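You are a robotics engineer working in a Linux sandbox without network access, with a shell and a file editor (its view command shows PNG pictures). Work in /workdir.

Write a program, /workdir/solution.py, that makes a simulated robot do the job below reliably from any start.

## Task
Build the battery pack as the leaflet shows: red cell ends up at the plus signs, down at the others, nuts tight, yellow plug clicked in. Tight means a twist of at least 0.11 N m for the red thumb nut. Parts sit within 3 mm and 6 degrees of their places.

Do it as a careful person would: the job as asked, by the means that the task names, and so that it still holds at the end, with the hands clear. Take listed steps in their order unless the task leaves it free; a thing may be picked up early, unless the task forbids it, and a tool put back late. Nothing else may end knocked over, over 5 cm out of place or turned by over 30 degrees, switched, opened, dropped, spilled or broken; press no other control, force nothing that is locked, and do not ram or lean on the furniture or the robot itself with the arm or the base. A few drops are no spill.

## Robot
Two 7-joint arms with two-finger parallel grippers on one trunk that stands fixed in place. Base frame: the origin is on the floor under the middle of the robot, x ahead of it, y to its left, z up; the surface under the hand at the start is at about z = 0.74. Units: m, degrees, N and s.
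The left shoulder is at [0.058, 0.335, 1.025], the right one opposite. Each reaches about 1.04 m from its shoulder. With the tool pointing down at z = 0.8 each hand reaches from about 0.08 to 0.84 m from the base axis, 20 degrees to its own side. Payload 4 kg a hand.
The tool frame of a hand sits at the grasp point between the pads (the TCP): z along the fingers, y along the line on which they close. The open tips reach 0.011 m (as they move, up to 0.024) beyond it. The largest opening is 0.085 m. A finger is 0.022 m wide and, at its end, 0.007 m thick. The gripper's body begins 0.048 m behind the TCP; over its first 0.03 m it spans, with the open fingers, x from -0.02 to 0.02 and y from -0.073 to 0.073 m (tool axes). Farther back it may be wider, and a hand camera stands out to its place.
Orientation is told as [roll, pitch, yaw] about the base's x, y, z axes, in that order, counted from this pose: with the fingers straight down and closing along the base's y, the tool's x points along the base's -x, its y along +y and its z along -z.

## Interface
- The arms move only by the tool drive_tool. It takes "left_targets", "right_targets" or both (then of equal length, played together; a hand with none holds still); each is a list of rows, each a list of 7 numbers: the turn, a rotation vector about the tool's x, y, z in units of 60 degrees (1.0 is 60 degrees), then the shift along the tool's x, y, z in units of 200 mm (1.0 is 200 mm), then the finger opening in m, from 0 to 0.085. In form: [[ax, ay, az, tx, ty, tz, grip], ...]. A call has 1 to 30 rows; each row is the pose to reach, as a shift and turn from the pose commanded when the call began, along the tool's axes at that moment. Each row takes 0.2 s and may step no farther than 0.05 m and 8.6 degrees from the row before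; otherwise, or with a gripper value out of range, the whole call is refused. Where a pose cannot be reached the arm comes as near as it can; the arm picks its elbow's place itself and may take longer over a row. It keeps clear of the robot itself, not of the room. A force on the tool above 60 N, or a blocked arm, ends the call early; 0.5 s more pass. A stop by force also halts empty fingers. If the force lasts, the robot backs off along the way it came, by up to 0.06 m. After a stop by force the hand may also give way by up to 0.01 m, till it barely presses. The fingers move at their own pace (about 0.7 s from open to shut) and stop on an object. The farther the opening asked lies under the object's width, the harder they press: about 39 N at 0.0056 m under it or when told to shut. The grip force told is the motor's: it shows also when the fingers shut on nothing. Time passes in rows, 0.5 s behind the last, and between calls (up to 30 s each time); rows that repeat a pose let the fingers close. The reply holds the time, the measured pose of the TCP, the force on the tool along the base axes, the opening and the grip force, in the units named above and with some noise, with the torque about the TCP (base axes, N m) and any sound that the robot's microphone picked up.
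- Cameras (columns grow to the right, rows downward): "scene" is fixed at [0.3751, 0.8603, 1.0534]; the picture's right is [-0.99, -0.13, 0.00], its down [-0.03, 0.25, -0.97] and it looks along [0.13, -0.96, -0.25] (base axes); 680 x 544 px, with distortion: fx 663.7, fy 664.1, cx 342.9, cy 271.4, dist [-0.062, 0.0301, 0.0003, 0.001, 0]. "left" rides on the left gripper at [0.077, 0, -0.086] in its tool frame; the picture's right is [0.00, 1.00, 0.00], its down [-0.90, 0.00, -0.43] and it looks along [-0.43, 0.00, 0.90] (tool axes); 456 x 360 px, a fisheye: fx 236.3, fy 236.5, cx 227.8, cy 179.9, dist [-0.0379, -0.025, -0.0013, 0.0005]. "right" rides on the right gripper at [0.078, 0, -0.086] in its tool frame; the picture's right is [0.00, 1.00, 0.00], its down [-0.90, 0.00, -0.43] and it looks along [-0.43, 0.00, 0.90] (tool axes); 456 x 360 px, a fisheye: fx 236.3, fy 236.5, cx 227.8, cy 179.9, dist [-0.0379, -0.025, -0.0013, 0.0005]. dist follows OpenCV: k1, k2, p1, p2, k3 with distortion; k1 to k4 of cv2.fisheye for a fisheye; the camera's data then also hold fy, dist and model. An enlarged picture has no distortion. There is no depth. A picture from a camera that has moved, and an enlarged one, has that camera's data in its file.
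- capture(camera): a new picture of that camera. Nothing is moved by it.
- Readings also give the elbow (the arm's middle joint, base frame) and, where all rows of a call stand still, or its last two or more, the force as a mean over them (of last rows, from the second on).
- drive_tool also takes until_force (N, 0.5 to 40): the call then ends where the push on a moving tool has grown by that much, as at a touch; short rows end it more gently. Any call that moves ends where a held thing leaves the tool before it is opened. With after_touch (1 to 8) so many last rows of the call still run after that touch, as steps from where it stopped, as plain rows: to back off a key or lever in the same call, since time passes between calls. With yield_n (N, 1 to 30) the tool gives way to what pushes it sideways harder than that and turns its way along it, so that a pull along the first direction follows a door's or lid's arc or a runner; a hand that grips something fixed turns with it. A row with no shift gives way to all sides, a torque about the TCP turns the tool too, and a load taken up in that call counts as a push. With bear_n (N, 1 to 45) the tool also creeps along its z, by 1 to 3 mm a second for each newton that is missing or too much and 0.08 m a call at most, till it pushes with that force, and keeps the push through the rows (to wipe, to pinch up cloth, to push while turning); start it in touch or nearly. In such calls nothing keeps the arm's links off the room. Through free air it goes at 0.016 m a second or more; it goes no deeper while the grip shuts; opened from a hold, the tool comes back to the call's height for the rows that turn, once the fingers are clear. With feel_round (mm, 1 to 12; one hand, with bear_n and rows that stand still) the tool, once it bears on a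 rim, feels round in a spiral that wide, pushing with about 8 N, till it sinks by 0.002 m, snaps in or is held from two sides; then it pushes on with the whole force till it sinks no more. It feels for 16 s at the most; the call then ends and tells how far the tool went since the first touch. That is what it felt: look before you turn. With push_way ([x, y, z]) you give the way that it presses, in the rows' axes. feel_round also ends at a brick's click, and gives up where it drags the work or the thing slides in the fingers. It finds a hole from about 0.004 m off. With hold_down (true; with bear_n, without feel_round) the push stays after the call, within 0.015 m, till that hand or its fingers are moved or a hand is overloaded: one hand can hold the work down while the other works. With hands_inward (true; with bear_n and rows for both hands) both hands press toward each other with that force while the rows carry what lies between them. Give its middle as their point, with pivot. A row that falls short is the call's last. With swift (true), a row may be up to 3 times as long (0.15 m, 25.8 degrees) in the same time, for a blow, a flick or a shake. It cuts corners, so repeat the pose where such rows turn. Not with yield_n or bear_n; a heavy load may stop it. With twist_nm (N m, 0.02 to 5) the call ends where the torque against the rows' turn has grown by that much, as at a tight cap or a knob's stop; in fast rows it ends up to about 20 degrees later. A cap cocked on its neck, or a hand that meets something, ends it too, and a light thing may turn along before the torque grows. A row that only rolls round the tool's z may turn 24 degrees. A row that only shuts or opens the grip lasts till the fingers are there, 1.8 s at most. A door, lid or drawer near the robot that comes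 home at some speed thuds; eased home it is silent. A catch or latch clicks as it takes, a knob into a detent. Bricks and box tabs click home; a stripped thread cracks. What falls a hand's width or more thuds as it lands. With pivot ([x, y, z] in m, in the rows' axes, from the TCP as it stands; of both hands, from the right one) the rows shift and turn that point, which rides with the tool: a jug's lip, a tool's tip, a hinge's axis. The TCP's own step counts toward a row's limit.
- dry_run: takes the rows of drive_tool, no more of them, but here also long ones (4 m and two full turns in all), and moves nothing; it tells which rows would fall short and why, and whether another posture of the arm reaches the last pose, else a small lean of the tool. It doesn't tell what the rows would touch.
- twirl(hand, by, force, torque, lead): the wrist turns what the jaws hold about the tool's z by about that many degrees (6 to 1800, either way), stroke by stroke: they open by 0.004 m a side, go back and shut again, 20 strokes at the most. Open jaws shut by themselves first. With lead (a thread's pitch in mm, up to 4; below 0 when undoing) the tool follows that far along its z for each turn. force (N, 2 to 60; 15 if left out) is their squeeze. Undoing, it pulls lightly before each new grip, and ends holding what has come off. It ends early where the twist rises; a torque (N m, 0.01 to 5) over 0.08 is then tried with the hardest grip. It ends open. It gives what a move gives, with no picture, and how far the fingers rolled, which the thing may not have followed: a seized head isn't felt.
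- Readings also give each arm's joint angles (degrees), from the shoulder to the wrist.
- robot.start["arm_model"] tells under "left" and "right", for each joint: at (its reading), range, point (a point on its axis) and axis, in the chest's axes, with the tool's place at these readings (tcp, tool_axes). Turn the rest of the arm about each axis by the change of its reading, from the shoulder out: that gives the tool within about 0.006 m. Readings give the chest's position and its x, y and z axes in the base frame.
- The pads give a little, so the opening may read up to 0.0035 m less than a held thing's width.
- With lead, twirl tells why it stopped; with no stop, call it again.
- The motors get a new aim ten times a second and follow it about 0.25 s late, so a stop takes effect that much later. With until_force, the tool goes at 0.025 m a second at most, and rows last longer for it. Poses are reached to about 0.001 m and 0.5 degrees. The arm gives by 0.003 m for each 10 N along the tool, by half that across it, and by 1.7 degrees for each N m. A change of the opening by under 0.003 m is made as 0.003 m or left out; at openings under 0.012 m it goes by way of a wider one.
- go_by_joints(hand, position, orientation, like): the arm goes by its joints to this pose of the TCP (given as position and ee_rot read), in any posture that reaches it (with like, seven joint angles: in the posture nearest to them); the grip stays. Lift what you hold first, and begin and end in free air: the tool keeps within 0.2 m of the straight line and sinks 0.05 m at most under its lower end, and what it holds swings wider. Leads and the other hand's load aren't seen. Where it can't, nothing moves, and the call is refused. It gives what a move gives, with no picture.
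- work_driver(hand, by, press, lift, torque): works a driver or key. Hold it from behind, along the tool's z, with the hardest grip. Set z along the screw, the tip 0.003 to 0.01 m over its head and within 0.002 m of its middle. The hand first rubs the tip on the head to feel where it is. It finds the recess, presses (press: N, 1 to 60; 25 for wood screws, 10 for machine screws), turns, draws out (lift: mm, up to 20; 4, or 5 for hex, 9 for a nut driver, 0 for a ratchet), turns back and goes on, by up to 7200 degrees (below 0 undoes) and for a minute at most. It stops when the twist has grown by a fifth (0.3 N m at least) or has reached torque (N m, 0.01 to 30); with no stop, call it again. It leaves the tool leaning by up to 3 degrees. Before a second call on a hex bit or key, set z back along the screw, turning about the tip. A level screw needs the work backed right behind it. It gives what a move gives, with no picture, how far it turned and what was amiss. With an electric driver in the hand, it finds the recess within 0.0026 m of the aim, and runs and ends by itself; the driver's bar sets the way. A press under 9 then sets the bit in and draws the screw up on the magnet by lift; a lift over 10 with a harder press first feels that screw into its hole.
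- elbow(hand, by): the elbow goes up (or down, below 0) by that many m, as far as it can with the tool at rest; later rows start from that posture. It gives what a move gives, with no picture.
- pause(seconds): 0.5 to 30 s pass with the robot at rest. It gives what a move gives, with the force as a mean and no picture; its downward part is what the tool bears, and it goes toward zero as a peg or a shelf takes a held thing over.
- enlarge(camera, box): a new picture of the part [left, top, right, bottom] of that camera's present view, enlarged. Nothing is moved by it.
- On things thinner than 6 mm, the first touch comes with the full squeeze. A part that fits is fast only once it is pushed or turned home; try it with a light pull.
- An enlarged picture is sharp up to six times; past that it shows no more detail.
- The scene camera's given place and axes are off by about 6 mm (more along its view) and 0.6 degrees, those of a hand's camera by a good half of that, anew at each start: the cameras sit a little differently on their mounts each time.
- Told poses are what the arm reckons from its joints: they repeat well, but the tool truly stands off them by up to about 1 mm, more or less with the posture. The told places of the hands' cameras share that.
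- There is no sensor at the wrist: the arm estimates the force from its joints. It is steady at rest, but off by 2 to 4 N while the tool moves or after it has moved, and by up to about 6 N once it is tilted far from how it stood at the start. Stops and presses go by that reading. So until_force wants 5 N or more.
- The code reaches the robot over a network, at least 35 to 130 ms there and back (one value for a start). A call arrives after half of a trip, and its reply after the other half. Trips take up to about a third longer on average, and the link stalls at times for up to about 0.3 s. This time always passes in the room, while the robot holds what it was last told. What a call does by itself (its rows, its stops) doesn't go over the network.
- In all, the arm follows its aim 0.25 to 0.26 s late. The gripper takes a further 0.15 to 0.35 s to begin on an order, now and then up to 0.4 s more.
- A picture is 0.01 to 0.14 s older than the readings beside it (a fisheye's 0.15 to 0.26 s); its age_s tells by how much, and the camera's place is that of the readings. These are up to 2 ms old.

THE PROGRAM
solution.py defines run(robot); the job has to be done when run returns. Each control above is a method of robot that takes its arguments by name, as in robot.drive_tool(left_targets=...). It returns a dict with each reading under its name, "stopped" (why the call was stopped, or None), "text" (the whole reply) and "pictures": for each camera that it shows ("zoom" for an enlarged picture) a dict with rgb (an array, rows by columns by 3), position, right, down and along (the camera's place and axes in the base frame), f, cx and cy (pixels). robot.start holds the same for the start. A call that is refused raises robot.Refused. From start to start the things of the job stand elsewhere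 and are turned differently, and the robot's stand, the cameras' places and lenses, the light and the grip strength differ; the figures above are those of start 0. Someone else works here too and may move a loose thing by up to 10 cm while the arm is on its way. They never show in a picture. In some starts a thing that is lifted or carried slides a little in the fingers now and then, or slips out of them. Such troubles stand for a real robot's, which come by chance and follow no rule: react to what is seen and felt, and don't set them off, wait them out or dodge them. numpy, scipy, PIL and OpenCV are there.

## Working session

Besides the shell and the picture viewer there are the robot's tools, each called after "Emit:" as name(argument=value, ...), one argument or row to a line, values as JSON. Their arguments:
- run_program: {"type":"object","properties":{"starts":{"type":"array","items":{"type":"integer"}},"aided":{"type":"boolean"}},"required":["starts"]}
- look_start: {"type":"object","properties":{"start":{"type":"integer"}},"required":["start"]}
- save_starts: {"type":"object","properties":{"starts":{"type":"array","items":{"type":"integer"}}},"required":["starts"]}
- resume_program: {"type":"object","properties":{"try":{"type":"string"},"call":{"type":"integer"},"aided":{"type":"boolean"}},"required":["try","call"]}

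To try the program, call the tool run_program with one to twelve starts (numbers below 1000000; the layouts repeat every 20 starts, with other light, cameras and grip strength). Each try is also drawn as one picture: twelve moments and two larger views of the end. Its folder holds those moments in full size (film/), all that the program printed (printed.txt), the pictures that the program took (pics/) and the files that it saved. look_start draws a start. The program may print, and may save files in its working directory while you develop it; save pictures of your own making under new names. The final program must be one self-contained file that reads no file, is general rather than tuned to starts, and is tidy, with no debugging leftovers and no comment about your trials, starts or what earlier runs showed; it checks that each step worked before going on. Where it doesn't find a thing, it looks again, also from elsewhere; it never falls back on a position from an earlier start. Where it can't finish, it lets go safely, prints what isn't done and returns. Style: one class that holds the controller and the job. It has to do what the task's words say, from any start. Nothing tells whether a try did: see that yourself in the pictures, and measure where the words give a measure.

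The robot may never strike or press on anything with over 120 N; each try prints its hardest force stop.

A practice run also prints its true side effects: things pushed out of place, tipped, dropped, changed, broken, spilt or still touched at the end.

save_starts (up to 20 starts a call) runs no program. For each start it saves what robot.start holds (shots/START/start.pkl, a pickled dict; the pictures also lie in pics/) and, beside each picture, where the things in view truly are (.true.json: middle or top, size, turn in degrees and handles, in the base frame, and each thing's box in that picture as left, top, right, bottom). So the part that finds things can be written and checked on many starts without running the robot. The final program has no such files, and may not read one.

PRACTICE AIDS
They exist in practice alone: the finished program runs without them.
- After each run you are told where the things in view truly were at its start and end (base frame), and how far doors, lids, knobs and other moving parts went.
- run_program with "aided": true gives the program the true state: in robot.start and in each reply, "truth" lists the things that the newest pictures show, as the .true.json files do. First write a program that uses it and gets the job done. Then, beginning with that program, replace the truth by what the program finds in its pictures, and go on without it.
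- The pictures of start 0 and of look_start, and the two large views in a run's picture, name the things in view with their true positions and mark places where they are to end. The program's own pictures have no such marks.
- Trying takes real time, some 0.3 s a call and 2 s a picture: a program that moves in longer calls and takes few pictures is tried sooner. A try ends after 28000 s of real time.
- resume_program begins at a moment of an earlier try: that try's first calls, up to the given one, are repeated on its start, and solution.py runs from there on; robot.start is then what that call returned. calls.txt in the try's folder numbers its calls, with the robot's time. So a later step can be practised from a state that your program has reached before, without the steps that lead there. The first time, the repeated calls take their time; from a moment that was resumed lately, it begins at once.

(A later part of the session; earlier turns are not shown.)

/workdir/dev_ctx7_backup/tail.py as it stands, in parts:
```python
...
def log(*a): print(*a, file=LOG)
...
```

```bash
cd /workdir && sed -n 330,645p dev/p1_geo.py
```

```text
def grasps(grips, stance=np.eye(4)):
    """Tool poses in a part's frame, with widths and costs, for grips that are meant for it in a stance."""
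    for grip in grips:
        for slide, yaw, lean in product(grip.slides, grip.yaws, grip.leans):
            axes, cos, sin = tool_axes(yaw, lean), np.cos(np.radians(lean)), abs(np.sin(np.radians(lean)))
            back = fingertip(grip.width) + (grip.floor - grip.height + 11 * sin) / cos
            grasp = pose(MM * (slide * X + grip.height * Z - back * axes[:, 2]), axes)
            yield stance @ grasp, grip.width, 0.6 * abs(lean) + 0.1 * abs(slide)


def pinches(kind, part):
    """Like grasps, for a part however it lies. A leaning hand takes it with the corners of the pads."""
    for (middle, way, width), side in product(PARTS[kind].pinches, (1, -1)):
        centre, across = apply(part, MM * np.array(middle)), side * part[:3, :3] @ way
        height, twist = (centre[2] - lowest(kind, part)) / MM, np.degrees(np.arctan2(-across[0], across[1]))
        depths = {min(height - 1.5, depth) for depth in (9, 6, 3.5)} if abs(across[2]) < 0.35 else ()
        for depth, lean in product(depths, (0, 25, -25, 40, 55)):
            axes, inset = tool_axes(twist, lean), depth / (abs(np.sin(np.radians(lean))) + np.cos(np.radians(lean)))
            pad = MM * np.array([np.sign(lean) * (inset - 11), 0, fingertip(width) - inset])
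            yield inverse(part) @ pose(centre - axes @ pad, axes), width, 0.4 * abs(lean) + 4 * (10 - depth)


def righted(kind, grasp, width):
    """The cost and the pose over the bench of a part that is put down as upright as a grasp allows.

    The closing line runs along y. A part that can't come upright yet is laid on its side.
    """
    options = []
    for lean in range(-32, 57, 4):
        part = pose(axes=tool_axes(0, lean) @ grasp[:3, :3].T)
        part = raised(part, -lowest(kind, part) / MM)
        fall = max(-apply(part @ grasp, hand_corners(width))[:, 2].min() / MM, 0)
        angle = tilt(kind, part)
        rests_at = 90 * round(angle / 90)
        options.append((rests_at + 2 * abs(angle - rests_at) + 3 * fall, raised(part, fall)))
    return min(options, key=lambda option: option[0])


def twist_and_swing(tool, near):
    """A tool's turn about the upright, wound to within half a turn of near, and its level turn after that."""
    across = np.cross(-Z, tool[:3, 2])
    size = np.linalg.norm(across) + 1e-12
    swing = across / size * np.degrees(np.arctan2(size, -tool[2, 2]))
    twist = heading(turn(-swing) @ tool[:3, :3] @ DOWN)
    return near + (twist - near + 180) % 360 - 180, swing


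def line(start, end, step, winding=0, turn_step=8):
    """Tool poses from start to end, a row apart. The twist changes by as near to winding as it can."""
    twist, swing = twist_and_swing(start, 0)
    end_twist, end_swing = twist_and_swing(end, twist + winding)
    angle = abs(end_twist - twist) + np.linalg.norm(end_swing - swing)
    shares = np.linspace(0, 1, 1 + int(np.ceil(max(gap(start, end)[0] / step, angle / turn_step, 0.1))))[1:]
    return [pose(start[:3, 3] + share * (end - start)[:3, 3],
                 turn(swing + share * (end_swing - swing)) @ tool_axes(twist + share * (end_twist - twist)))
            for share in shares]


def turned_about(frame, point, degrees):
    axes = turn(degrees)
    return pose(point - axes @ point, axes) @ frame


def arm_vector(hand, tool):
    """From the shoulder to the wrist."""
    return tool[:3, 3] - WRIST * tool[:3, 2] - SHOULDER * [1, SIDES[hand], 1]


def stretch(hand, tool):
    return np.linalg.norm(arm_vector(hand, tool))


def wrist_bend(hand, tool):
    """The least angle between forearm and tool that any place of the elbow allows."""
    arm, reach = arm_vector(hand, tool), stretch(hand, tool)
    elbow = np.clip((FOREARM ** 2 + reach ** 2 - UPPER_ARM ** 2) / (2 * FOREARM * reach), -1, 1)
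    return np.degrees(np.arccos(arm @ tool[:3, 2] / reach) - np.arccos(elbow))


def middle_twist(hand, tool):
    """The twist at which the last joint is in the middle of its range."""
    arm = arm_vector(hand, tool)
    return np.degrees(np.arctan2(arm[1], arm[0])) + 165 * SIDES[hand]


def within_reach(hand, tool, reach=EASY_REACH, about=None):
    """The tool pose, leaned outwards about a point as far as the arm needs to reach it."""
    about = tool[:3, 3] if about is None else about
    axis = np.cross(arm_vector(hand, tool), Z)
    for lean in np.arange(0, 50, 0.5):
        leaned = turned_about(tool, about, lean * axis / np.linalg.norm(axis))
        if stretch(hand, leaned) <= reach:
            break
    return leaned


def told_pose(picture):
    return pose(picture["position"], np.array([picture[axis] for axis in ("right", "down", "along")]).T)


def project(view, points):
    local = apply(inverse(view["pose"]), points)
    radius = np.hypot(local[..., 0], local[..., 1]) + 1e-12
    if view.get("model") == "fisheye":
        angle = np.minimum(np.arctan2(radius, local[..., 2]), 1.4)
        scale = angle * np.polyval([*view["dist"][::-1], 1], angle ** 2) / radius
    else:
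        scale = 1 / np.maximum(local[..., 2], 1e-3)
    return local[..., :2] * scale[..., None] * [view["f"], view.get("fy", view["f"])] + [view["cx"], view["cy"]]


def sample(image, pixels):
    pixels = pixels.astype(np.float32)
    return cv2.remap(image, pixels[..., 0], pixels[..., 1], cv2.INTER_LINEAR, borderMode=cv2.BORDER_REPLICATE)


def likeness(rgb, colour):
    """How much each pixel has the colour, from 0 to 1."""
    hsv = cv2.cvtColor(rgb.astype(np.float32), cv2.COLOR_RGB2HSV)
    hue, tolerance = HUES[colour]
    off = np.abs((hsv[..., 0] - hue + 180) % 360 - 180)
    saturation = hsv[..., 1] * hsv[..., 2] / (hsv[..., 2] + 10)
    return np.clip(2.5 - 2 * off / tolerance, 0, 1) * np.clip((saturation - 0.18) / 0.17, 0, 1)


def finger_mask(view, hands):
    """Where a picture shows fingers or the shade right beside them. hands lists tool poses and openings."""
    mask = np.zeros(view["rgb"].shape[:2], np.uint8)
    for tool, opening in hands:
        for box in hand_boxes(opening - 1)[:4]:
            corners = apply(tool, block(*box))
            if apply(inverse(view["pose"]), corners)[:, 2].min() > 30 * MM:
                cv2.fillConvexPoly(mask, cv2.convexHull(np.round(project(view, corners)).astype(np.int32)), 255)
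    return mask


def outline(view, shape, frame):
    """Points on the visible edges of a shape, with their outward directions in the picture, piece by piece."""
    eye = apply(inverse(frame), view["pose"][:3, 3])
    pieces = []
    for cloud, look, facing in shape:
        sight = eye - cloud.mean(0)
        if facing is None or facing @ sight > 0.25 * np.linalg.norm(sight):
            pixels = project(view, apply(frame, cloud)).astype(np.float32)
            order = cv2.convexHull(pixels, returnPoints=False)[:, 0]
            pieces.append(SimpleNamespace(corners=cloud[order], hull=pixels[order], look=look,
                                          solid=facing is None, distance=np.linalg.norm(sight),
                                          extent=np.c_[cloud.min(0), cloud.max(0)] / MM))
    for piece in pieces:
        steps = np.roll(piece.hull, -1, 0) - piece.hull
        lengths = np.linalg.norm(steps, axis=1) + 1e-9
        ends = np.cumsum(lengths)
        along = np.linspace(0, ends[-1], int(np.clip(ends[-1] / 4, 24, 300)), endpoint=False)
        side = np.searchsorted(ends, along, side="right")
        share = (1 - (ends[side] - along) / lengths[side])[:, None]
        points = piece.corners[side] + share * (np.roll(piece.corners, -1, 0) - piece.corners)[side]
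        spots = project(view, apply(frame, points))
        keep = np.all((spots > 4) & (spots < np.array(view["rgb"].shape[1::-1]) - 5), axis=1)
        keep &= sample(view["fingers"], spots[None])[0] == 0
        for other in pieces:
            if other is not piece and piece.solid and other.solid:
                keep &= distances(points, np.eye(4), other.extent) > -0.3
                if other.look == piece.look or other.distance < piece.distance:
                    keep &= [cv2.pointPolygonTest(other.hull, tuple(spot), True) < 1 for spot in spots.tolist()]
        if keep.any():
            yield points[keep], (steps[side, ::-1] * [1, -1] / lengths[side, None])[keep], piece.look


def find_edges(view, pixels, normals, look, reach):
    """The edge of the given look within reach of each pixel along its normal, and whether there is one."""
    offsets = np.arange(-reach - 4, reach + 5)
    lines = pixels[:, None] + offsets[None, :, None] * normals[:, None]
    sideways = normals[:, None, ::-1] * [1, -1]
    profile = np.mean([sample(view["smooth"], lines + k * sideways) for k in (-1.5, 0, 1.5)], axis=0)
    if look == "bright":
        profile = np.minimum(profile, BENCH_BRIGHTNESS)
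    slope = np.linalg.norm(np.gradient(profile, axis=1), axis=2)
    score = slope[:, 4:-4]
    score = np.sqrt(score) * (score >= slope[:, 3:-5]) * (score >= slope[:, 5:-3]) * (score > 1.2)
    if look in ("dark", "bright"):
        light = profile.sum(2)
        score *= (light[:, 2:-6] > light[:, 6:-2]) == (look == "bright")
    elif look != "any":
        if look == "bare":
            inside = 1 - sum(likeness(profile, colour) for colour in ("red", "green", "blue"))
        else:
            inside = likeness(profile, look)
        score *= np.clip(inside[:, 1:-7] - inside[:, 7:-1] - 0.3, 0, None)
    score *= np.exp(-0.5 * (offsets[4:-4] / reach) ** 2)
    rows, best = np.arange(len(pixels)), score.argmax(1) + 4
    before, peak, after = slope[rows, best - 1], slope[rows, best], slope[rows, best + 1]
    fraction = np.clip(0.5 * (before - after) / np.minimum(before - 2 * peak + after, -1e-6), -0.5, 0.5)
    return pixels + (offsets[best] + fraction)[:, None] * normals, score.max(1) > 0


def fit(views, shape, start, slack, axes=np.eye(3), reaches=(24, 16, 8, 4, 3)):
    """The pose near start at which a shape fits the pictures, and the share of its outline that fits.

    slack gives the likely shifts (mm) and turns (degrees) from start, along and about the axes.
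    """
    def moved(change):
        return pose(start[:3, 3] + axes @ change[:3] * MM, turn(axes @ change[3:]) @ start[:3, :3])

    def errors(change):
        frame = moved(change)
        return np.concatenate([np.zeros(0)] + [((project(view, apply(frame, points)) - edges) * normals).sum(1)
                                               for view, points, normals, edges in matches])

    change, stiffness = np.zeros(6), 1 / np.array(slack, float) ** 2
    for reach in reaches:
        matches, total, frame = [], 0, moved(change)
        for view in views:
            for points, normals, look in outline(view, shape, frame):
                edges, found = find_edges(view, project(view, apply(frame, points)), normals, look, reach)
                matches.append((view, points[found], normals[found], edges[found]))
                total += len(points)
        error = errors(change)
        if len(error) < 10:
            return start, 0.0
        slopes = np.array([errors(change + 0.01 * unit) - error for unit in np.eye(6)]).T / 0.01
        for _ in range(4):
            weights = 300 / max(len(error), 40) / (1 + (error / max(0.7, reach / 4)) ** 2)
            change = change - np.linalg.solve(slopes.T * weights @ slopes + np.diag(stiffness),
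                                              slopes.T * weights @ error + stiffness * change)
            error = errors(change)
    return moved(change), np.sum(np.abs(error) < 1.3) / total


def best_fit(views, shape, starts, slack, axes=np.eye(3), reaches=(24, 16, 8, 4, 3)):
    """The best of the fits from several starts. The search ends at one that leaves no doubt."""
    best = None, -1
    for start in starts:
        best = max(best, fit(views, shape, start, slack, axes, reaches), key=lambda result: result[1])
        if best[1] > SURE_FIT:
            break
    return best


def shows_face(views, kind, part):
    """Whether a part that seems upright by its outline has the plain top that it should have."""
    face = PARTS[kind].face
    if face is None or tilt(kind, part) > 45:
        return True
    reds = [sample(view["smooth"], project(view, apply(part, face))[None])[0, :, 0] for view in views]
    return np.mean([np.percentile(red, 4) / np.median(red) for red in reds]) > 0.8


def blobs(mask):
    """The patches of a plan-view mask, each as its points in millimetres and its own mask."""
    count, labels, stats, _ = cv2.connectedComponentsWithStats(mask.astype(np.uint8))
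    for label in range(1, count):
        if stats[label, cv2.CC_STAT_AREA] * PLAN_STEP ** 2 > 60:
            own = labels == label
            yield PLAN[own][:, :2] / MM, own


def grown(mask, millimetres):
    size = 2 * round(millimetres / PLAN_STEP) + 1
    return cv2.dilate(mask.astype(np.uint8), cv2.getStructuringElement(cv2.MORPH_ELLIPSE, (size, size))) > 0


def long_way(points):
    """The direction in degrees in which points spread most."""
    direction = np.linalg.eigh(np.cov(points.T))[1][:, 1]
    return np.degrees(np.arctan2(direction[1], direction[0]))


def best_match(layers, yaws, score):
    """Slides and turns a pattern over plan-view layers; gives its best place in the plan and its score.

    score(mean) rates the pattern, where mean(layer, points) is a layer's mean at the pattern's points.
    """
    def mean(name, points):
        kernel = np.zeros((101, 101), np.float32)
        cells = np.round(apply(placed(yaw=yaw), points)[:, :2] / (2 * PLAN_STEP * MM)).astype(int) + 50
        np.add.at(kernel, (cells[:, 1], cells[:, 0]), 1 / len(cells))
        return cv2.filter2D(small[name], -1, kernel)

    small = {name: cv2.GaussianBlur(layer.astype(np.float32), (0, 0), 0.8)[::2, ::2] for name, layer in layers.items()}
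    best = (None, -np.inf)
    for yaw in yaws:
        scores = score(mean)
        row, column = np.unravel_index(scores.argmax(), scores.shape)
        if scores[row, column] > best[1]:
            best = pose(PLAN[2 * row, 2 * column], turn(yaw * Z)), scores[row, column]
    return best


def match_holder(rgb, seen):
    """The holder in a plan view: a dark bar on a bright plate, with the yellow socket at its end."""
    def score(mean):
        contrast = mean("light", plate) - mean("light", bar)
        return (contrast + 2 * mean("yellow", socket) - 4 * mean("blue", bar)) * (mean("seen", bar) > 0.95)

    bar, socket = block((-100, 100), (-12, 12), (0, 0), 3), block((110, 126), (-10, 10), (0, 0), 3)
    plate = np.vstack([block((-135, 135), (25 * side, 31 * side), (0, 0), 3) for side in (-1, 1)]
                      + [block((-135, -113), (-22, 22), (0, 0), 3)])
    layers = {"light": np.log(rgb.mean(2) + 8), "seen": seen, "yellow": likeness(rgb, "yellow"),
              "blue": likeness(rgb, "blue")}
    return best_match(layers, range(-20, 21, 2), score)


def match_frame(rgb, seen):
    """The frame in a plan view: a colourless bar that is darker than the bench on all four sides."""
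    def score(mean):
        sides = [mean("light", block((-95, 95), (y, 1.2 * y), (0, 0), 3)) for y in (-27, 27)]
        ends = [mean("light", block((x, 1.06 * x), (-15, 15), (0, 0), 3)) for x in (-109, 109)]
        around = (np.minimum(*sides) + np.minimum(*ends)) / 2
        return np.minimum(around, np.minimum(*sides)) - mean("light", bar) - mean("coloured", bar)

    bar = block((-99, 99), (-16, 16), (0, 0), 3)
    coloured = np.max([likeness(rgb, colour) for colour in HUES], axis=0)
    light = np.log(np.clip(np.where(seen & (coloured < 0.5), rgb.mean(2), BENCH_BRIGHTNESS), 45, BENCH_BRIGHTNESS))
    return best_match({"light": light, "coloured": coloured}, range(0, 180, 4), score)
```

```bash
cd /workdir && cat dev/dv.py; cat dev/mont.py; ls runs/018_start509/pics | head -3
```

```text
import sys,glob,pickle,cv2,numpy as np
sys.path.insert(0,'dev')
from mont import mont
exec(open('dev/p1_geo.py').read()+open('dev/p2_job.py').read())
np.set_printoptions(precision=2,suppress=True,linewidth=200)
def fmt(T): return '[%s | %s]' % (' '.join('%.2f' % v for v in T[:3, 3] / MM), ' '.join('%.1f' % v for v in rotation_of(T[:3, :3])))
class Run:
    def __init__(s,r):
        s.dir=glob.glob('runs/'+r.replace(':','_start')+('' if ':' in r else '*'))[0]; s.views,s.fits,s.states=pickle.load(open(s.dir+'/dev.pkl','rb'))
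    def view(s,n):
        v=dict(s.views[n]); f=sorted(glob.glob(s.dir+'/pics/*.png'),key=lambda x:int(x.split('/')[-1].split('_')[0]))[-len(s.views):][list(s.views).index(n):]
        v['rgb']=cv2.imread(f[0])[:,:,::-1].copy(); v['smooth']=cv2.GaussianBlur((v['rgb']*v['gains']).astype('float32'),(0,0),0.7)
        v['fingers']=finger_mask(v,v['hands'] if 'hands' in v else s.old_hands(n)); return v
    def old_hands(s,n):
        import re
        H={}
        for l in open(s.dir+'/log.txt'):
            m=re.match(r'(\d+) t\d+ \S+ (\w) \d+ \[(.*?)\] \[(.*?)\] F .* o([\d.]+) j4',l)
            if m and int(m[1])<=n: H[m[2]]=(pose(np.array(m[3].split(),float)*MM,Rotation.from_euler('xyz',eval(m[4]),degrees=True).as_matrix()@DOWN),float(m[5]))
        return list(H.values())
    def builder(s,n):
        b=PackBuilder.__new__(PackBuilder); v=s.views[n]; b.holder,b.leaflet,b.pack=v['holder'],v['leaflet'],v['pack']; return b
def show(rgb): return np.ascontiguousarray((255*np.clip(rgb/255.,0,1)**0.75).astype('uint8')[:,:,::-1])
def overlay(v,shape,T,text=''):
    im=show(v['rgb']*v['gains'])
    for P,N,c in outline(v,shape,T):
        px=project(v,apply(T,P)); e,ok=find_edges(v,px,N,c,3); good=ok&(np.abs(((px-e)*N).sum(1))<1.3)
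        for q,g in zip(px,good): cv2.circle(im,tuple(np.round(q).astype(int)),1,(255,255,0) if g else (255,0,255),-1)
    cv2.drawContours(im,cv2.findContours(v['fingers'],cv2.RETR_LIST,cv2.CHAIN_APPROX_SIMPLE)[0],-1,(0,160,0),1)
    cv2.putText(im,text,(4,16),0,0.5,(0,255,255),1); return im
if __name__=='__main__':
    r=Run(sys.argv[1]); ims=[]
    for n in map(int,sys.argv[2:]):
        F=[f for f in r.fits if n in f[2]]; v=r.view(n)
        if F:
            f=max(F,key=lambda f:f[-1][1]); ims.append(overlay(v,f[3],f[-1][0],'%d %s %s q%.2f'%(n,f[0],f[1],f[-1][1])))
        else:
            ims.append(show(v['rgb']*v['gains'])); cv2.putText(ims[-1],str(n),(4,16),0,0.5,(0,255,255),1)
    mont(ims,min(4,len(ims)),'dev/m.png',0.9)
import sys, cv2, numpy as np
def mont(files, cols, out, scale=1.0):
    ims=[cv2.imread(f) if isinstance(f,str) else f for f in files]
    ims=[cv2.resize(i,None,fx=scale,fy=scale,interpolation=cv2.INTER_AREA if scale<1 else cv2.INTER_CUBIC) for i in ims]
    h=max(i.shape[0] for i in ims); w=max(i.shape[1] for i in ims)
    rows=(len(ims)+cols-1)//cols
    M=np.zeros((rows*h,cols*w,3),np.uint8)
    for k,i in enumerate(ims):
        M[(k//cols)*h:(k//cols)*h+i.shape[0],(k%cols)*w:(k%cols)*w+i.shape[1]]=i
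    cv2.imwrite(out,M)
if __name__=='__main__':
    mont(sys.argv[4:],int(sys.argv[2]),sys.argv[1],float(sys.argv[3]))
000_left.json
000_left.png
000_right.json
```

```bash
cd /workdir && python3 dev/dv.py 018:509 332 334 336 338 348 209 211 207
```

```text
(no output)
```

View /workdir/dev/m.png

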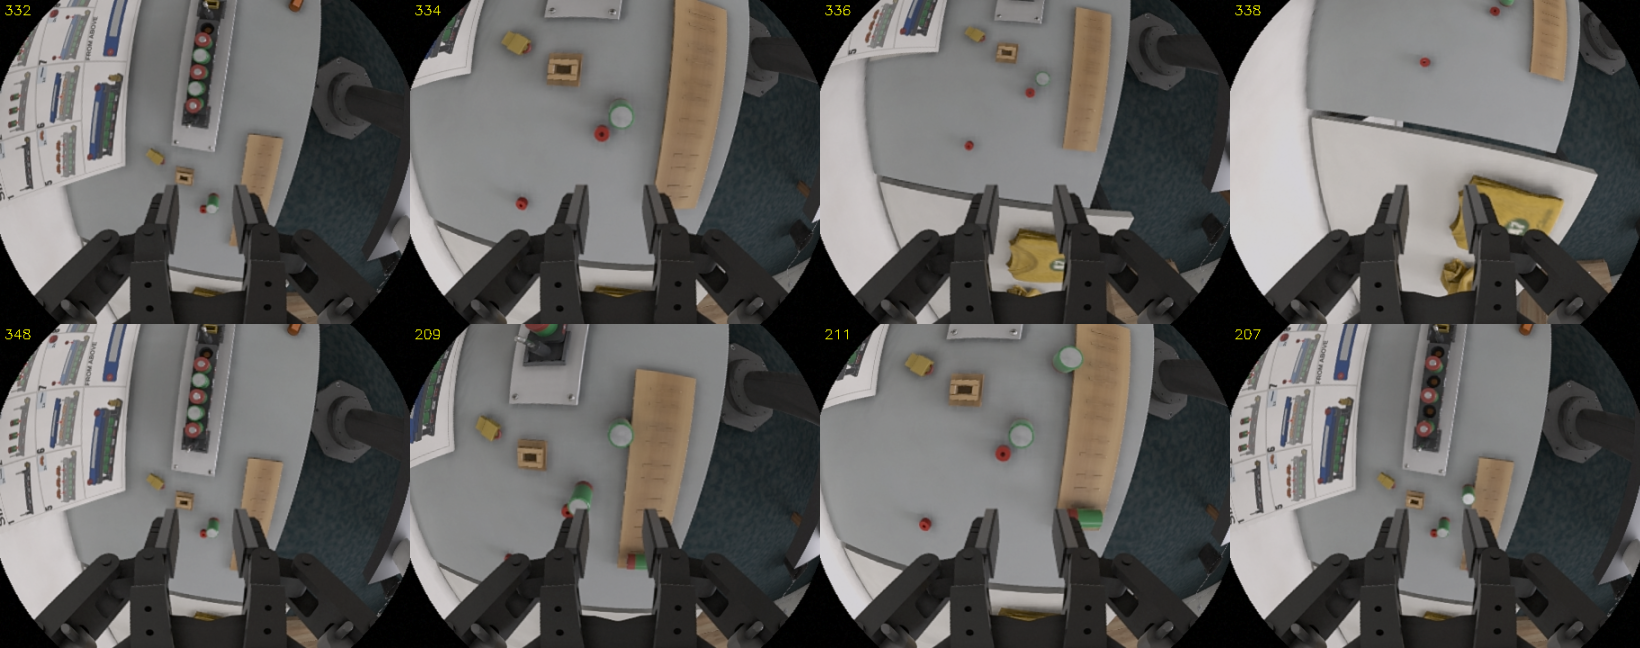

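```bash
cd /workdir && grep -n "PRINT\|=== STEP nut\|PICK nut" runs/018_start517/log.txt | cut -c1-200; awk '/the nut slipped/{f=1} f' runs/018_start517/log.txt | grep -v "fit_fallen" | head -50 | cut -c1-330 | sed 's/ T \[[^]]*\]//'
```

```text
51:PRINT Trouble: the cell slipped out of the left hand.
69:PRINT Trouble: the cell can't be made out in the left hand.
72:PRINT Trouble: the cell can't be made out in the left hand.
497:PRINT Trouble: the link slipped out of the right hand.
562:=== STEP nut [-92.00 0.00 72.00 | 0.0 0.0 0.0] after call 490 t 821 cpu 17
571:PICK nut [639.28 255.45 739.54 | 0.0 0.0 93.5] left cost 0.0 [0.00 0.00 27.50 | 0.0 0.0 0.0]
599:=== STEP nut [92.00 0.00 72.00 | 0.0 0.0 0.0] after call 519 t 1044 cpu 18
610:PICK nut [713.45 344.10 739.70 | 0.0 0.0 -0.1] left cost 0.0 [0.00 0.00 27.50 | 0.0 0.0 90.0]
621:PRINT Trouble: the nut slipped out of the left hand.
639:PICK nut [713.45 342.81 754.24 | 14.5 179.1 7.7] left cost 149.7 [11.00 7.88 -9.95 | -139.4 -34.7 -75.1]
656:PRINT Trouble: the left arm is at its limit.
658:PRINT Trouble: the left arm is at its limit.
675:PICK nut [512.91 -75.39 750.91 | -175.9 -13.6 -2.0] left cost 150.5 [0.52 -13.76 -9.94 | 91.5 -92.8 52.9]
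706:PICK nut [505.96 -135.40 751.11 | -116.9 -132.6 -4.3] left cost 150.6 [12.29 -6.31 -9.85 | 141.4 -39.2 80.3]
740:PICK nut [508.42 -82.80 745.92 | 87.3 34.8 -36.9] right cost 59.3 [-11.86 11.46 19.67 | -13.8 -35.1 -42.9]
743:PRINT Trouble: the nut is no longer where it was.
761:PICK nut [508.63 -82.63 745.85 | 91.9 -2.0 -0.8] right cost 59.5 [0.21 16.51 19.62 | -29.2 -28.8 -87.3]
764:PRINT Trouble: the nut is no longer where it was.
782:PICK nut [508.57 -82.92 746.65 | 71.7 -67.9 62.9] right cost 59.7 [16.46 1.47 19.59 | -55.6 -2.3 -165.9]
789:PRINT Trouble: the right hand met something on its way to the nut.
807:PICK nut [508.28 -82.69 746.42 | 92.1 7.6 -9.7] right cost 87.3 [-3.32 16.21 19.54 | -25.0 -31.6 -76.2]
810:PRINT Trouble: the nut is no longer where it was.
811:PRINT Not fitted: nut, plug.
PRINT Trouble: the nut slipped out of the left hand.
540 t1083 travel<search<fetch l 19 [ 578.7   -3.9 1022.7] [-0.1, -0.2, 89.8] F [0.6, -0.3, 1.5] o0.0 J(28 47 -14 41 10 93 53) 
   spot nut 541 []
542 t1086 travel<search<fetch l 11 [ 567.9  226.3 1022.4] [0.2, 0.1, 90.1] F [0.9, 0.4, 0.2] o0.0 J(3 31 -15 70 7 80 73) 
   spot nut 543 ['[714.87 341.87 740.34 | -0.0 -0.0 49.5]']
544 t1090 travel<examine<search<fetch l 15 [714.8 386.3 862.8] [0.0, 0.1, 90.1] F [0.2, -1.0, 0.3] o0.0 J(-8 58 -10 47 8 76 91) 
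   spot nut 545 ['[713.97 342.57 740.34 | -0.0 -0.0 129.4]']
   fit examine nut [546] x7 q 0.72 [713.38 343.79 739.53 | 2.7 -4.7 128.5] d [1.31 -0.32 -0.82 | -2.5 -3.6 -0.9]
548 t1092 travel<examine<search<fetch l 7 [713.7 317.1 862.9] [0.0, 0.1, 90.1] F [0.4, -1.1, 0.1] o0.0 J(-2 57 -10 49 8 75 85) 
550 t1098 travel<free_spot<relay<fetch l 21 [531.2 -81.2 982.6] [0.0, 0.2, 0.1] F [0.1, -1.4, 0.4] o0.0 J(30 51 -32 44 24 90 128) 
PICK nut [713.45 342.81 754.24 | 14.5 179.1 7.7] left cost 149.7 [11.00 7.88 -9.95 | -139.4 -34.7 -75.1]
552 t1105 travel<pick<relay<fetch l 30 [668.7 353.  891.6] [0.3, 55.0, 140.8] F [2.6, -2.1, -2.0] o26.0 J(-58 60 -58 104 -22 10 91) 
553 t1107 travel<pick<relay<fetch l 6 [703.7 350.9 814.9] [0.1, 55.1, 140.8] F [2.6, -0.1, -0.9] o26.0 J(-54 71 -55 98 -18 6 94) 
   fit pick nut [554] x2 q 0.82 [713.62 342.67 756.58 | 20.7 178.6 -0.1] d [-0.18 0.08 -2.34 | 4.9 -0.6 4.0]
555 t1109 close_on<pick<relay<fetch l 6 [704.9 353.1 786.4] [7.0, 57.6, 142.7] F [3.1, -1.0, -1.9] o26.0 J(-55 78 -56 92 -15 14 96) 
556 t1110 settle<close_on<pick<relay<fetch l 2 [704.6 352.6 785.9] [7.7, 57.6, 142.8] F [2.8, -1.5, -1.5] o26.0 J(-55 78 -56 91 -15 15 96) 
   settled 0.66 mm 0.28 deg
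557 t1111 close_on<pick<relay<fetch l 5 [705.2 353.3 766.6] [7.6, 57.7, 142.8] F [1.6, -0.8, -1.8] o26.0 J(-55 80 -56 90 -14 14 97) 
558 t1112 set_fingers<take_hold<close_on<pic l 1 [704.6 352.5 766.8] [7.6, 57.7, 142.9] F [2.0, -1.3, -1.2] o15.6 J(-55 80 -56 90 -14 14 97) 
559 t1114 lift<pick<relay<fetch l 4 [704.2 352.5 792. ] [7.6, 57.6, 142.8] F [1.5, -1.2, -1.3] o15.6 J(-55 77 -56 91 -15 15 95) 
560 t1120 travel<put_down<relay<fetch l 30 [509.9  -0.4 806.2] [20.3, -27.8, -118.8] F [0.3, 0.3, 0.3] o15.6 J(-16 64 -64 104 -116 -27 40) 
561 t1123 travel<put_down<relay<fetch l 9 [511.6 -72.1 791.8] [-0.1, -32.1, -92.3] F [0.0, -0.3, 0.9] o15.6 J(-5 69 -64 90 -128 -35 27) 
562 t1126 put_down<relay<fetch l 11 [510.2 -72.7 769.4] [0.8, -31.9, -92.7] F [-1.6, -0.6, -0.2] o15.6 J(-4 70 -61 92 -126 -32 25) ["stopped in row 11 (left hand): the force on the tool changed by as much as was asked; the commanded pose now lies on the row's line, as far along as the tool got"]
563 t1126 put_down<relay<fetch l 1 [510.5 -72.1 769.8] [0.3, -31.9, -92.4] F [-2.5, -1.8, 0.5] o15.6 J(-4 70 -62 91 -126 -33 26) 
564 t1127 set_fingers<let_go<put_down<relay< l 1 [510.9 -72.  769.8] [0.5, -31.8, -92.4] F [-1.0, -1.1, -0.7] o26.4 J(-4 70 -61 91 -126 -32 26) 
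565 t1129 lift<put_down<relay<fetch l 6 [512.6 -71.5 809.6] [0.4, -31.9, -92.3] F [1.2, -0.6, -1.4] o26.4 J(-5 68 -65 90 -129 -37 26) 
566 t1136 travel<search<fetch l 30 [ 553.5  -12.9 1004. ] [2.3, 4.1, 115.2] F [-0.5, -0.2, -0.2] o26.4 J(12 74 -118 53 -88 -117 175) ['left hand out of reach, approached as far as the arm can: row 28 (row 28: joint 6, 7 at its end (1 is at the shoulder); short by 0.006 m and 7.0 degrees)']
PRINT Trouble: the left arm is at its limit.
567 t1139 travel<park l 15 [ 382.4  420.2 1000.6] [-0.1, -0.1, 120.1] F [0.9, -0.4, -0.7] o26.4 J(-57 72 -127 107 -122 -117 175) ['left hand out of reach, approached as far as the arm can: row 12 (row 12: joint 6, 7 at its end (1 is at the shoulder); short by 0.01 m and 0.0 degrees)']
PRINT Trouble: the left arm is at its limit.
568 t1150 unwind<recover l 0 [ 380.6  429.1 1000.4] [0.0, 0.4, 120.0] F [0.4, 0.0, 0.6] o26.4 J(-38 8 -23 108 3 65 74) 
569 t1154 travel<search<fetch l 16 [ 578.2   -4.  1019.5] [0.3, -0.5, 90.0] F [0.3, -1.5, 0.1] o26.4 J(23 49 -31 40 23 95 47) 
   spot nut 570 ['[514.10 -76.41 740.34 | -0.0 -0.0 -12.8]']
571 t1156 travel<examine<search<fetch l 8 [514.9 -32.4 863.4] [-0.2, 0.2, 90.1] F [0.3, -1.7, 1.4] o26.4 J(23 50 -32 71 26 66 34) 
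   spot nut 572 ['[513.74 -76.25 740.34 | -0.0 -0.0 91.5]']
   fit examine nut [573] x7 q 0.68 [513.18 -76.26 737.82 | -2.0 1.8 92.4] d [0.00 0.56 -2.52 | -0.1 2.4 0.9]
575 t1159 travel<examine<search<fetch l 7 [ 513.8 -101.8  863.3] [0.0, 0.1, 90.0] F [1.1, 0.0, 0.6] o26.4 J(31 56 -30 58 26 72 32) 
577 t1165 travel<free_spot<relay<fetch l 17 [532.5 -81.3 983. ] [-0.3, 0.1, -0.1] F [-0.5, -1.3, 0.5] o26.4 J(26 54 -49 44 37 93 123) 
PICK nut [512.91 -75.39 750.91 | -175.9 -13.6 -2.0] left cost 150.5 [0.52 -13.76 -9.94 | 91.5 -92.8 52.9]
579 t1171 travel<pick<relay<fetch l 26 [511.5 -62.5 810.9] [-0.2, 55.1, 98.5] F [0.9, -0.2, -0.8] o26.4 J(-16 71 -58 107 8 -1 70) 
   fit pick nut [580] x7 q 0.78 [512.85 -74.78 753.85 | 168.5 19.9 -2.4] d [0.12 -0.79 -2.89 | -13.6 -4.2 -4.7]
581 t1173 close_on<pick<relay<fetch l 7 [511.1 -59.5 781.9] [11.1, 68.1, 113.1] F [1.2, -0.7, -1.5] o26.4 J(-25 93 -65 109 18 -8 76) 
582 t1174 settle<close_on<pick<relay<fetch l 2 [510.1 -59.4 780.7] [12.3, 68.4, 114.2] F [0.6, -1.6, -1.3] o26.4 J(-25 94 -65 109 18 -7 77) 
   settled 0.58 mm 0.29 deg
583 t1176 close_on<pick<relay<fetch l 5 [510.  -59.7 761.4] [11.7, 67.9, 113.8] F [0.9, -1.0, -0.6] o26.4 J(-25 96 -64 108 19 -7 77) 
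584 t1177 set_fingers<take_hold<close_on<pic l 1 [510.1 -59.7 761.3] [11.6, 67.9, 113.7] F [0.9, -0.7, -1.7] o15.6 J(-25 96 -64 108 19 -7 77) 
585 t1178 lift<pick<relay<fetch l 4 [509.4 -59.6 785.7] [11.7, 67.8, 113.7] F [-0.2, -0.4, -1.1] o15.6 J(-25 92 -65 109 18 -8 76) 
586 t1185 travel<put_down<relay<fetch l 30 [ 505.4 -101.9  832.5] [0.2, -31.8, -92.3] F [0.6, 0.4, -0.9] o15.6 J(32 46 3 89 -50 40 -80) 
587 t1187 travel<put_down<relay<fetch l 6 [ 510.1 -101.4  791.4] [0.2, -31.9, -92.4] F [-0.9, -0.8, -1.1] o15.6 J(30 50 0 89 -52 36 -76) 
588 t1190 put_down<relay<fetch l 10 [ 509.3 -102.4  768.2] [0.8, -31.7, -92.4] F [-3.0, 0.4, 1.7] o15.6 J(30 53 -1 90 -54 33 -73) ["stopped in row 10 (left hand): the force on the tool changed by as much as was asked; the commanded pose now lies on the row's line, as far along as the tool got"]
```

```bash
cd /workdir && sed -n '690,812p' runs/018_start517/log.txt | grep -v "fit_fallen\|settle\|search\|free_spot\|spot nut" | cut -c1-260 | sed 's/ T \[[^]]*\]//; s/ J([^)]*)//' | head -70; python3 dev/dv.py 018:517 546 549 554 573 576 580
```

```text
   fit examine nut [597] x7 q 0.67 [506.11 -133.44 739.16 | 11.7 0.2 -5.9] d [-0.65 2.21 -1.19 | 11.6 0.9 1.3]
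PICK nut [505.96 -135.40 751.11 | -116.9 -132.6 -4.3] left cost 150.6 [12.29 -6.31 -9.85 | 141.4 -39.2 80.3]
603 t1219 travel<pick<relay<fetch l 30 [ 497.9 -124.5  811.1] [-0.3, 55.0, 126.8] F [0.8, -1.2, -1.3] o26.4 
   fit pick nut [604] x4 q 0.83 [506.22 -135.67 753.26 | 118.6 135.3 -0.6] d [-0.14 0.22 -2.16 | 0.3 -4.5 -0.4]
605 t1221 close_on<pick<relay<fetch l 6 [ 499.2 -122.7  782.5] [4.8, 58.7, 131.5] F [3.0, -0.1, -1.0] o26.4 
609 t1226 close_on<pick<relay<fetch l 6 [ 498.5 -123.8  762.3] [4.8, 58.7, 131.5] F [2.7, -1.2, -0.6] o26.4 
610 t1227 set_fingers<take_hold<close_on<pic l 1 [ 498.2 -124.9  763.7] [4.8, 58.7, 131.5] F [1.4, -2.6, -0.7] o15.6 
611 t1228 lift<pick<relay<fetch l 4 [ 498.1 -125.6  789.7] [4.8, 58.7, 131.5] F [2.0, -2.2, -1.9] o15.6 
612 t1235 travel<put_down<relay<fetch l 30 [511.  -71.6 792. ] [0.2, -32.0, -92.6] F [-0.9, -0.7, -1.0] o15.6 
613 t1236 travel<put_down<relay<fetch l 2 [511.1 -71.6 791.9] [0.3, -32.0, -92.7] F [0.5, -0.5, -0.5] o15.6 
614 t1239 put_down<relay<fetch l 11 [510.7 -72.5 768.6] [0.9, -31.9, -92.7] F [-3.0, -1.7, 0.1] o15.6 ["stopped in row 11 (left hand): the force on the tool changed by as much as was asked; the commanded pose now
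615 t1240 put_down<relay<fetch l 1 [510.9 -72.  769.1] [0.4, -31.9, -92.5] F [-2.6, -1.6, 2.1] o15.6 
616 t1241 set_fingers<let_go<put_down<relay< l 1 [510.4 -72.4 769.4] [0.1, -31.6, -92.3] F [-1.3, -2.3, 1.7] o26.4 
617 t1243 lift<put_down<relay<fetch l 6 [511.1 -71.5 809.2] [-0.7, -31.7, -91.9] F [0.5, -0.6, 0.0] o26.4 
   fit examine nut [623] x7 q 0.33 [509.27 -88.69 739.08 | 9.1 -5.8 -10.1] d [0.77 1.62 -1.26 | 9.6 -4.9 0.7]
PICK nut [508.42 -82.80 745.92 | 87.3 34.8 -36.9] right cost 59.3 [-11.86 11.46 19.67 | -13.8 -35.1 -42.9]
630 t1273 travel<pick<relay<fetch r 25 [ 507.6 -102.7  811.4] [0.2, 55.1, -92.6] F [1.4, 1.4, 0.3] o26.0 
   fit pick nut [631] x1 q 0.86 [508.92 -84.90 752.56 | 88.9 29.5 -30.8] d [-4.40 5.10 1.87 | -0.1 0.7 7.3]
PRINT Trouble: the nut is no longer where it was.
   fit examine nut [637] x7 q 0.33 [509.47 -88.46 739.35 | 10.9 -6.5 -10.3] d [0.81 2.07 -0.99 | 11.4 -5.4 0.7]
PICK nut [508.63 -82.63 745.85 | 91.9 -2.0 -0.8] right cost 59.5 [0.21 16.51 19.62 | -29.2 -28.8 -87.3]
644 t1303 travel<pick<relay<fetch r 25 [ 508.3 -102.2  811.6] [-0.2, 54.8, -91.8] F [1.0, 1.2, 0.3] o26.0 
   fit pick nut [645] x3 q 0.88 [508.57 -84.69 752.40 | 92.1 2.8 -5.0] d [0.10 6.62 1.84 | 0.2 0.3 -5.7]
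PRINT Trouble: the nut is no longer where it was.
   fit examine nut [651] x7 q 0.31 [509.10 -89.49 743.91 | 10.6 -3.8 -7.0] d [0.64 1.00 3.56 | 10.9 -2.8 4.0]
PICK nut [508.57 -82.92 746.65 | 71.7 -67.9 62.9] right cost 59.7 [16.46 1.47 19.59 | -55.6 -2.3 -165.9]
658 t1333 travel<pick<relay<fetch r 25 [ 508.1 -103.5  812.5] [-0.1, 55.0, -92.0] F [1.3, 1.0, 0.6] o26.0 
   fit pick nut [659] x2 q 0.87 [508.62 -84.82 752.26 | 70.6 -70.0 65.4] d [5.66 0.40 1.70 | 0.4 0.0 3.0]
660 t1334 close_on<pick<relay<fetch r 5 [ 507.5 -105.   788.1] [5.2, 54.8, -87.6] F [0.8, 2.8, -1.6] o26.0 
662 t1337 close_on<pick<relay<fetch r 5 [ 506.8 -104.7  781.5] [6.1, 54.5, -86.8] F [1.2, 2.4, -0.2] o26.0 ["stopped in row 5 (right hand): the force on the tool changed by as much as was asked; the commanded pose n
PRINT Trouble: the right hand met something on its way to the nut.
   fit examine nut [668] x7 q 0.30 [507.39 -91.92 742.45 | -35.1 5.7 -7.8] d [-0.53 -1.82 2.10 | -35.5 2.0 3.9]
PICK nut [508.28 -82.69 746.42 | 92.1 7.6 -9.7] right cost 87.3 [-3.32 16.21 19.54 | -25.0 -31.6 -76.2]
675 t1367 travel<pick<relay<fetch r 25 [ 507.  -102.8  812.4] [0.1, 54.8, -92.0] F [2.4, 2.1, 0.2] o26.0 
   fit pick nut [676] x3 q 0.87 [508.34 -84.99 752.19 | 91.5 13.0 -14.8] d [-1.00 5.77 2.08 | -0.2 -0.0 -6.7]
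PRINT Trouble: the nut is no longer where it was.
PRINT Not fitted: nut, plug.
677 t1372 travel<park r 17 [ 380.4 -430.   999.5] [0.0, 0.0, -120.0] F [0.9, 1.4, 0.3] o26.0 
```

View /workdir/dev/m.png

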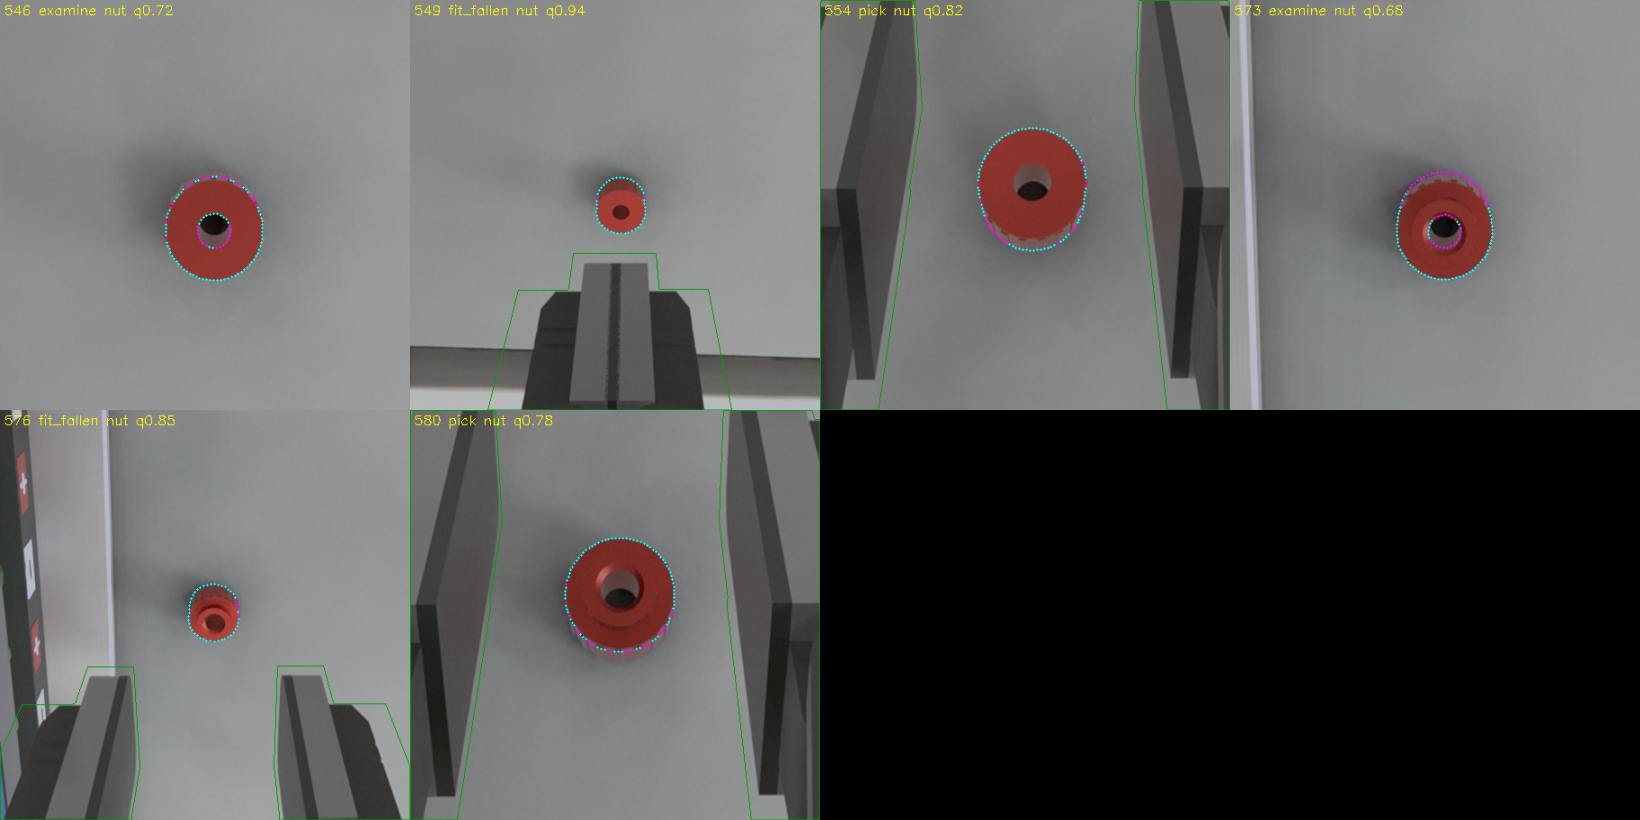

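```bash
cd /workdir && cat > dev/lg.sh <<'E'
#!/bin/bash
# lg.sh RUN:START FROMLINE TOLINE [grep -v pattern]
f=runs/${1/:/_start}/log.txt
sed -n "$2,$3p" $f | grep -v "${4:-fit_fallen\|settled}" | sed 's/ T \[[^]]*\]//; s/ J([^)]*)//; s/<fetch_upright//; s/<fetch_u[a-z]*//; s/: the force on the tool changed.*/ FORCE/; s/; the commanded pose is now.*//' | cut -c1-220
E
chmod +x dev/lg.sh; grep -n "PRINT\|PICK plug\|CAL" runs/018_start505/log.txt | cut -c1-200; n=$(grep -n "=== STEP plug" runs/018_start505/log.txt | cut -d: -f1); dev/lg.sh 018:505 $n $((n+22)); echo; grep -n "PRINT\|PICK nut" runs/018_start518/log.txt | cut -c1-200
```

```text
16:CAL right [-0.04 0.98 -4.59 | 0.2 0.2 0.0] holder [582.70 17.58 739.13 | 0.0 0.0 -87.5] [1.2  1.21 1.34]
17:PRINT Trouble: the right camera couldn't be calibrated.
30:CAL right [3.29 -1.38 -7.02 | 0.4 0.2 0.4] holder [579.01 13.37 740.00 | 0.0 0.0 -87.8] [1.13 1.14 1.26]
41:CAL left [2.27 -0.09 5.41 | 0.0 -0.2 0.0] holder [578.16 13.41 740.85 | 0.0 0.0 -87.7] [1.02 0.97 1.03]
585:PICK plug [745.00 184.96 746.50 | 0.0 0.0 142.3] left cost 20.2 [32.84 0.00 27.35 | 0.0 24.0 0.0]
596:PRINT Trouble: the left hand missed the plug.
603:PICK plug [745.01 185.01 746.59 | 0.0 0.0 142.2] left cost 20.1 [32.84 0.00 27.35 | 0.0 24.0 0.0]
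614:PRINT Trouble: the left hand missed the plug.
621:PICK plug [745.02 185.14 746.59 | 0.0 0.0 142.2] left cost 19.7 [32.84 0.00 27.35 | 0.0 24.0 0.0]
632:PRINT Trouble: the left hand missed the plug.
639:PICK plug [744.91 185.26 746.68 | 0.0 0.0 142.2] left cost 19.2 [32.84 0.00 27.35 | 0.0 24.0 0.0]
650:PRINT Trouble: the left hand missed the plug.
657:PICK plug [744.83 185.07 746.56 | 0.0 0.0 142.2] left cost 19.6 [32.84 0.00 27.35 | 0.0 24.0 0.0]
668:PRINT Trouble: the left hand missed the plug.
675:PICK plug [745.15 185.03 746.64 | 0.0 0.0 142.2] left cost 20.2 [25.08 0.00 27.14 | 0.0 32.0 0.0]
695:PICK plug [504.12 9.35 747.29 | 0.0 0.0 92.1] left cost 1.3 [-13.00 0.00 20.00 | 0.0 0.0 0.0]
763:PRINT The pack is built.
=== STEP plug [116.00 0.00 22.00 | 0.0 -90.0 0.0] after call 513 t 1176 cpu 18
514 t1180 travel<park<locate l 19 [ 380.   429.7 1000.4] [0.1, -0.1, 120.0] F [-3.2, 0.2, -0.8] o29.6 
515 t1183 travel<locate r 13 [ 582.5 -177.7  893.2] [-0.1, -0.2, -89.8] F [-1.1, 0.6, -2.1] o46.0 
   fit locate feat [516] x1 q 1.00 [579.12 12.57 740.01 | 0.0 -0.0 -87.7] d [1.15 1.45 0.00 | 0.0 -0.0 -0.0]
517 t1187 travel<park<search<fetch r 13 [ 379.9 -430.  1000. ] [0.0, 0.1, -119.8] F [0.0, 0.0, -1.9] o46.0 
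518 t1189 travel<search<fetch l 8 [ 537.   320.7 1023.1] [-0.1, 0.1, 90.0] F [-1.2, 2.0, -0.7] o29.6 
   spot plug 519 ['[740.06 189.73 746.08 | 0.0 -0.0 -35.3]']
520 t1192 travel<examine<search<fetch<fetch_ l 13 [739.7 293.7 869.1] [0.0, 0.1, 89.9] F [-0.3, 2.6, -0.8] o29.6 
   spot plug 521 ['[737.77 190.08 746.08 | 0.0 -0.0 -38.3]']
   fit examine plug [522] x5 q 0.99 [745.00 184.96 746.50 | -0.5 -0.4 142.3] d [8.85 0.46 0.42 | 0.4 0.6 -179.4]
523 t1198 travel<free_spot<relay<fetch<fetch l 22 [525.6   9.5 981.9] [0.1, 0.1, 0.2] F [-0.3, 0.9, -1.2] o29.6 
PICK plug [745.00 184.96 746.50 | 0.0 0.0 142.3] left cost 20.2 [32.84 0.00 27.35 | 0.0 24.0 0.0]
525 t1204 travel<pick<relay<fetch l 30 [719.5 205.8 824.4] [0.1, 24.2, 142.2] F [-2.0, 2.0, -0.1] o29.6 
526 t1205 travel<pick<relay<fetch l 2 [719.3 205.6 824.5] [0.1, 24.2, 142.2] F [-2.1, 2.0, -0.2] o29.6 
   fit pick plug [527] x1 q 1.00 [744.51 185.06 747.02 | -1.0 -0.2 142.3] d [0.45 0.22 0.52 | -0.4 0.7 0.1]
528 t1207 close_on<pick<relay<fetch l 6 [718.7 205.4 794.3] [0.1, 24.2, 142.2] F [-2.9, 2.0, 1.4] o29.6 
529 t1208 settle<close_on<pick<relay<fetch<f l 2 [718.6 205.3 794.2] [0.0, 23.7, 142.2] F [-2.5, 2.0, 1.1] o29.6 
530 t1210 close_on<pick<relay<fetch l 5 [718.5 205.1 773.8] [0.1, 23.7, 142.2] F [-2.4, 1.5, 0.9] o29.6 
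531 t1211 set_fingers<take_hold<close_on<pic l 1 [718.7 205.2 774.8] [0.1, 23.7, 142.7] F [-2.4, 1.0, 0.1] o0.0 
532 t1212 set_fingers<take_hold<close_on<pic l 1 [718.7 205.2 774.9] [0.1, 23.7, 142.7] F [-2.5, 1.0, 0.0] o30.0 
533 t1213 take_hold<close_on<pick<relay<fetc l 2 [705.  215.1 811.1] [-0.1, 23.8, 142.2] F [-1.5, 0.2, -1.8] o30.0 
PRINT Trouble: the left hand missed the plug.

503:PICK nut [702.25 232.46 740.07 | 0.0 0.0 -34.8] left cost 6.8 [-1.36 2.35 27.30 | -4.2 -7.3 -59.9]
534:PICK nut [448.30 -7.00 754.72 | -49.1 -171.1 -7.7] left cost 149.0 [7.30 12.24 -9.34 | -116.9 -67.9 -68.3]
538:PRINT Trouble: the left hand met something on its way to the nut.
554:PICK nut [448.29 -6.99 755.25 | -105.7 142.9 7.8] left cost 164.8 [-1.52 13.49 -9.84 | -92.9 -89.2 -46.4]
586:PICK nut [446.11 -49.68 747.29 | 88.4 34.5 -40.3] right cost 60.0 [-12.28 11.10 19.53 | -13.3 -35.7 -41.1]
618:PICK nut [439.76 -91.80 746.85 | -1.1 114.5 111.4] right cost 73.4 [-5.12 19.19 10.64 | -58.4 45.0 92.3]
627:PRINT Trouble: the right hand met something on its way to the nut.
644:PICK nut [439.70 -92.13 747.26 | 18.0 120.5 122.0] left cost 111.5 [0.95 17.46 6.61 | -89.6 2.4 -2.5]
673:PICK nut [402.73 -64.28 748.80 | 76.0 -65.5 -84.6] left cost 53.3 [-3.93 15.26 20.65 | -21.7 -28.5 -73.7]
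705:PICK nut [388.08 -6.91 754.99 | -30.8 -175.9 -9.4] left cost 147.2 [6.96 12.68 -9.02 | -116.0 -66.4 -67.6]
737:PICK nut [383.15 -76.59 747.60 | 17.0 125.2 127.7] right cost 65.3 [2.58 19.66 10.76 | -46.0 52.5 73.1]
768:PICK nut [388.62 -6.25 748.10 | 92.0 12.0 -11.3] right cost 60.6 [-4.08 16.08 19.43 | -25.2 -31.5 -72.2]
783:PRINT Trouble: no nut was found that can be picked up.
800:PICK nut [382.92 -55.85 739.48 | 0.0 0.0 -32.3] left cost 0.0 [0.00 0.00 27.50 | 0.0 0.0 60.0]
839:PICK nut [552.65 428.05 739.79 | 0.0 0.0 -51.5] left cost 0.0 [0.00 0.00 27.50 | 0.0 0.0 150.0]
941:PRINT The pack is built.
```

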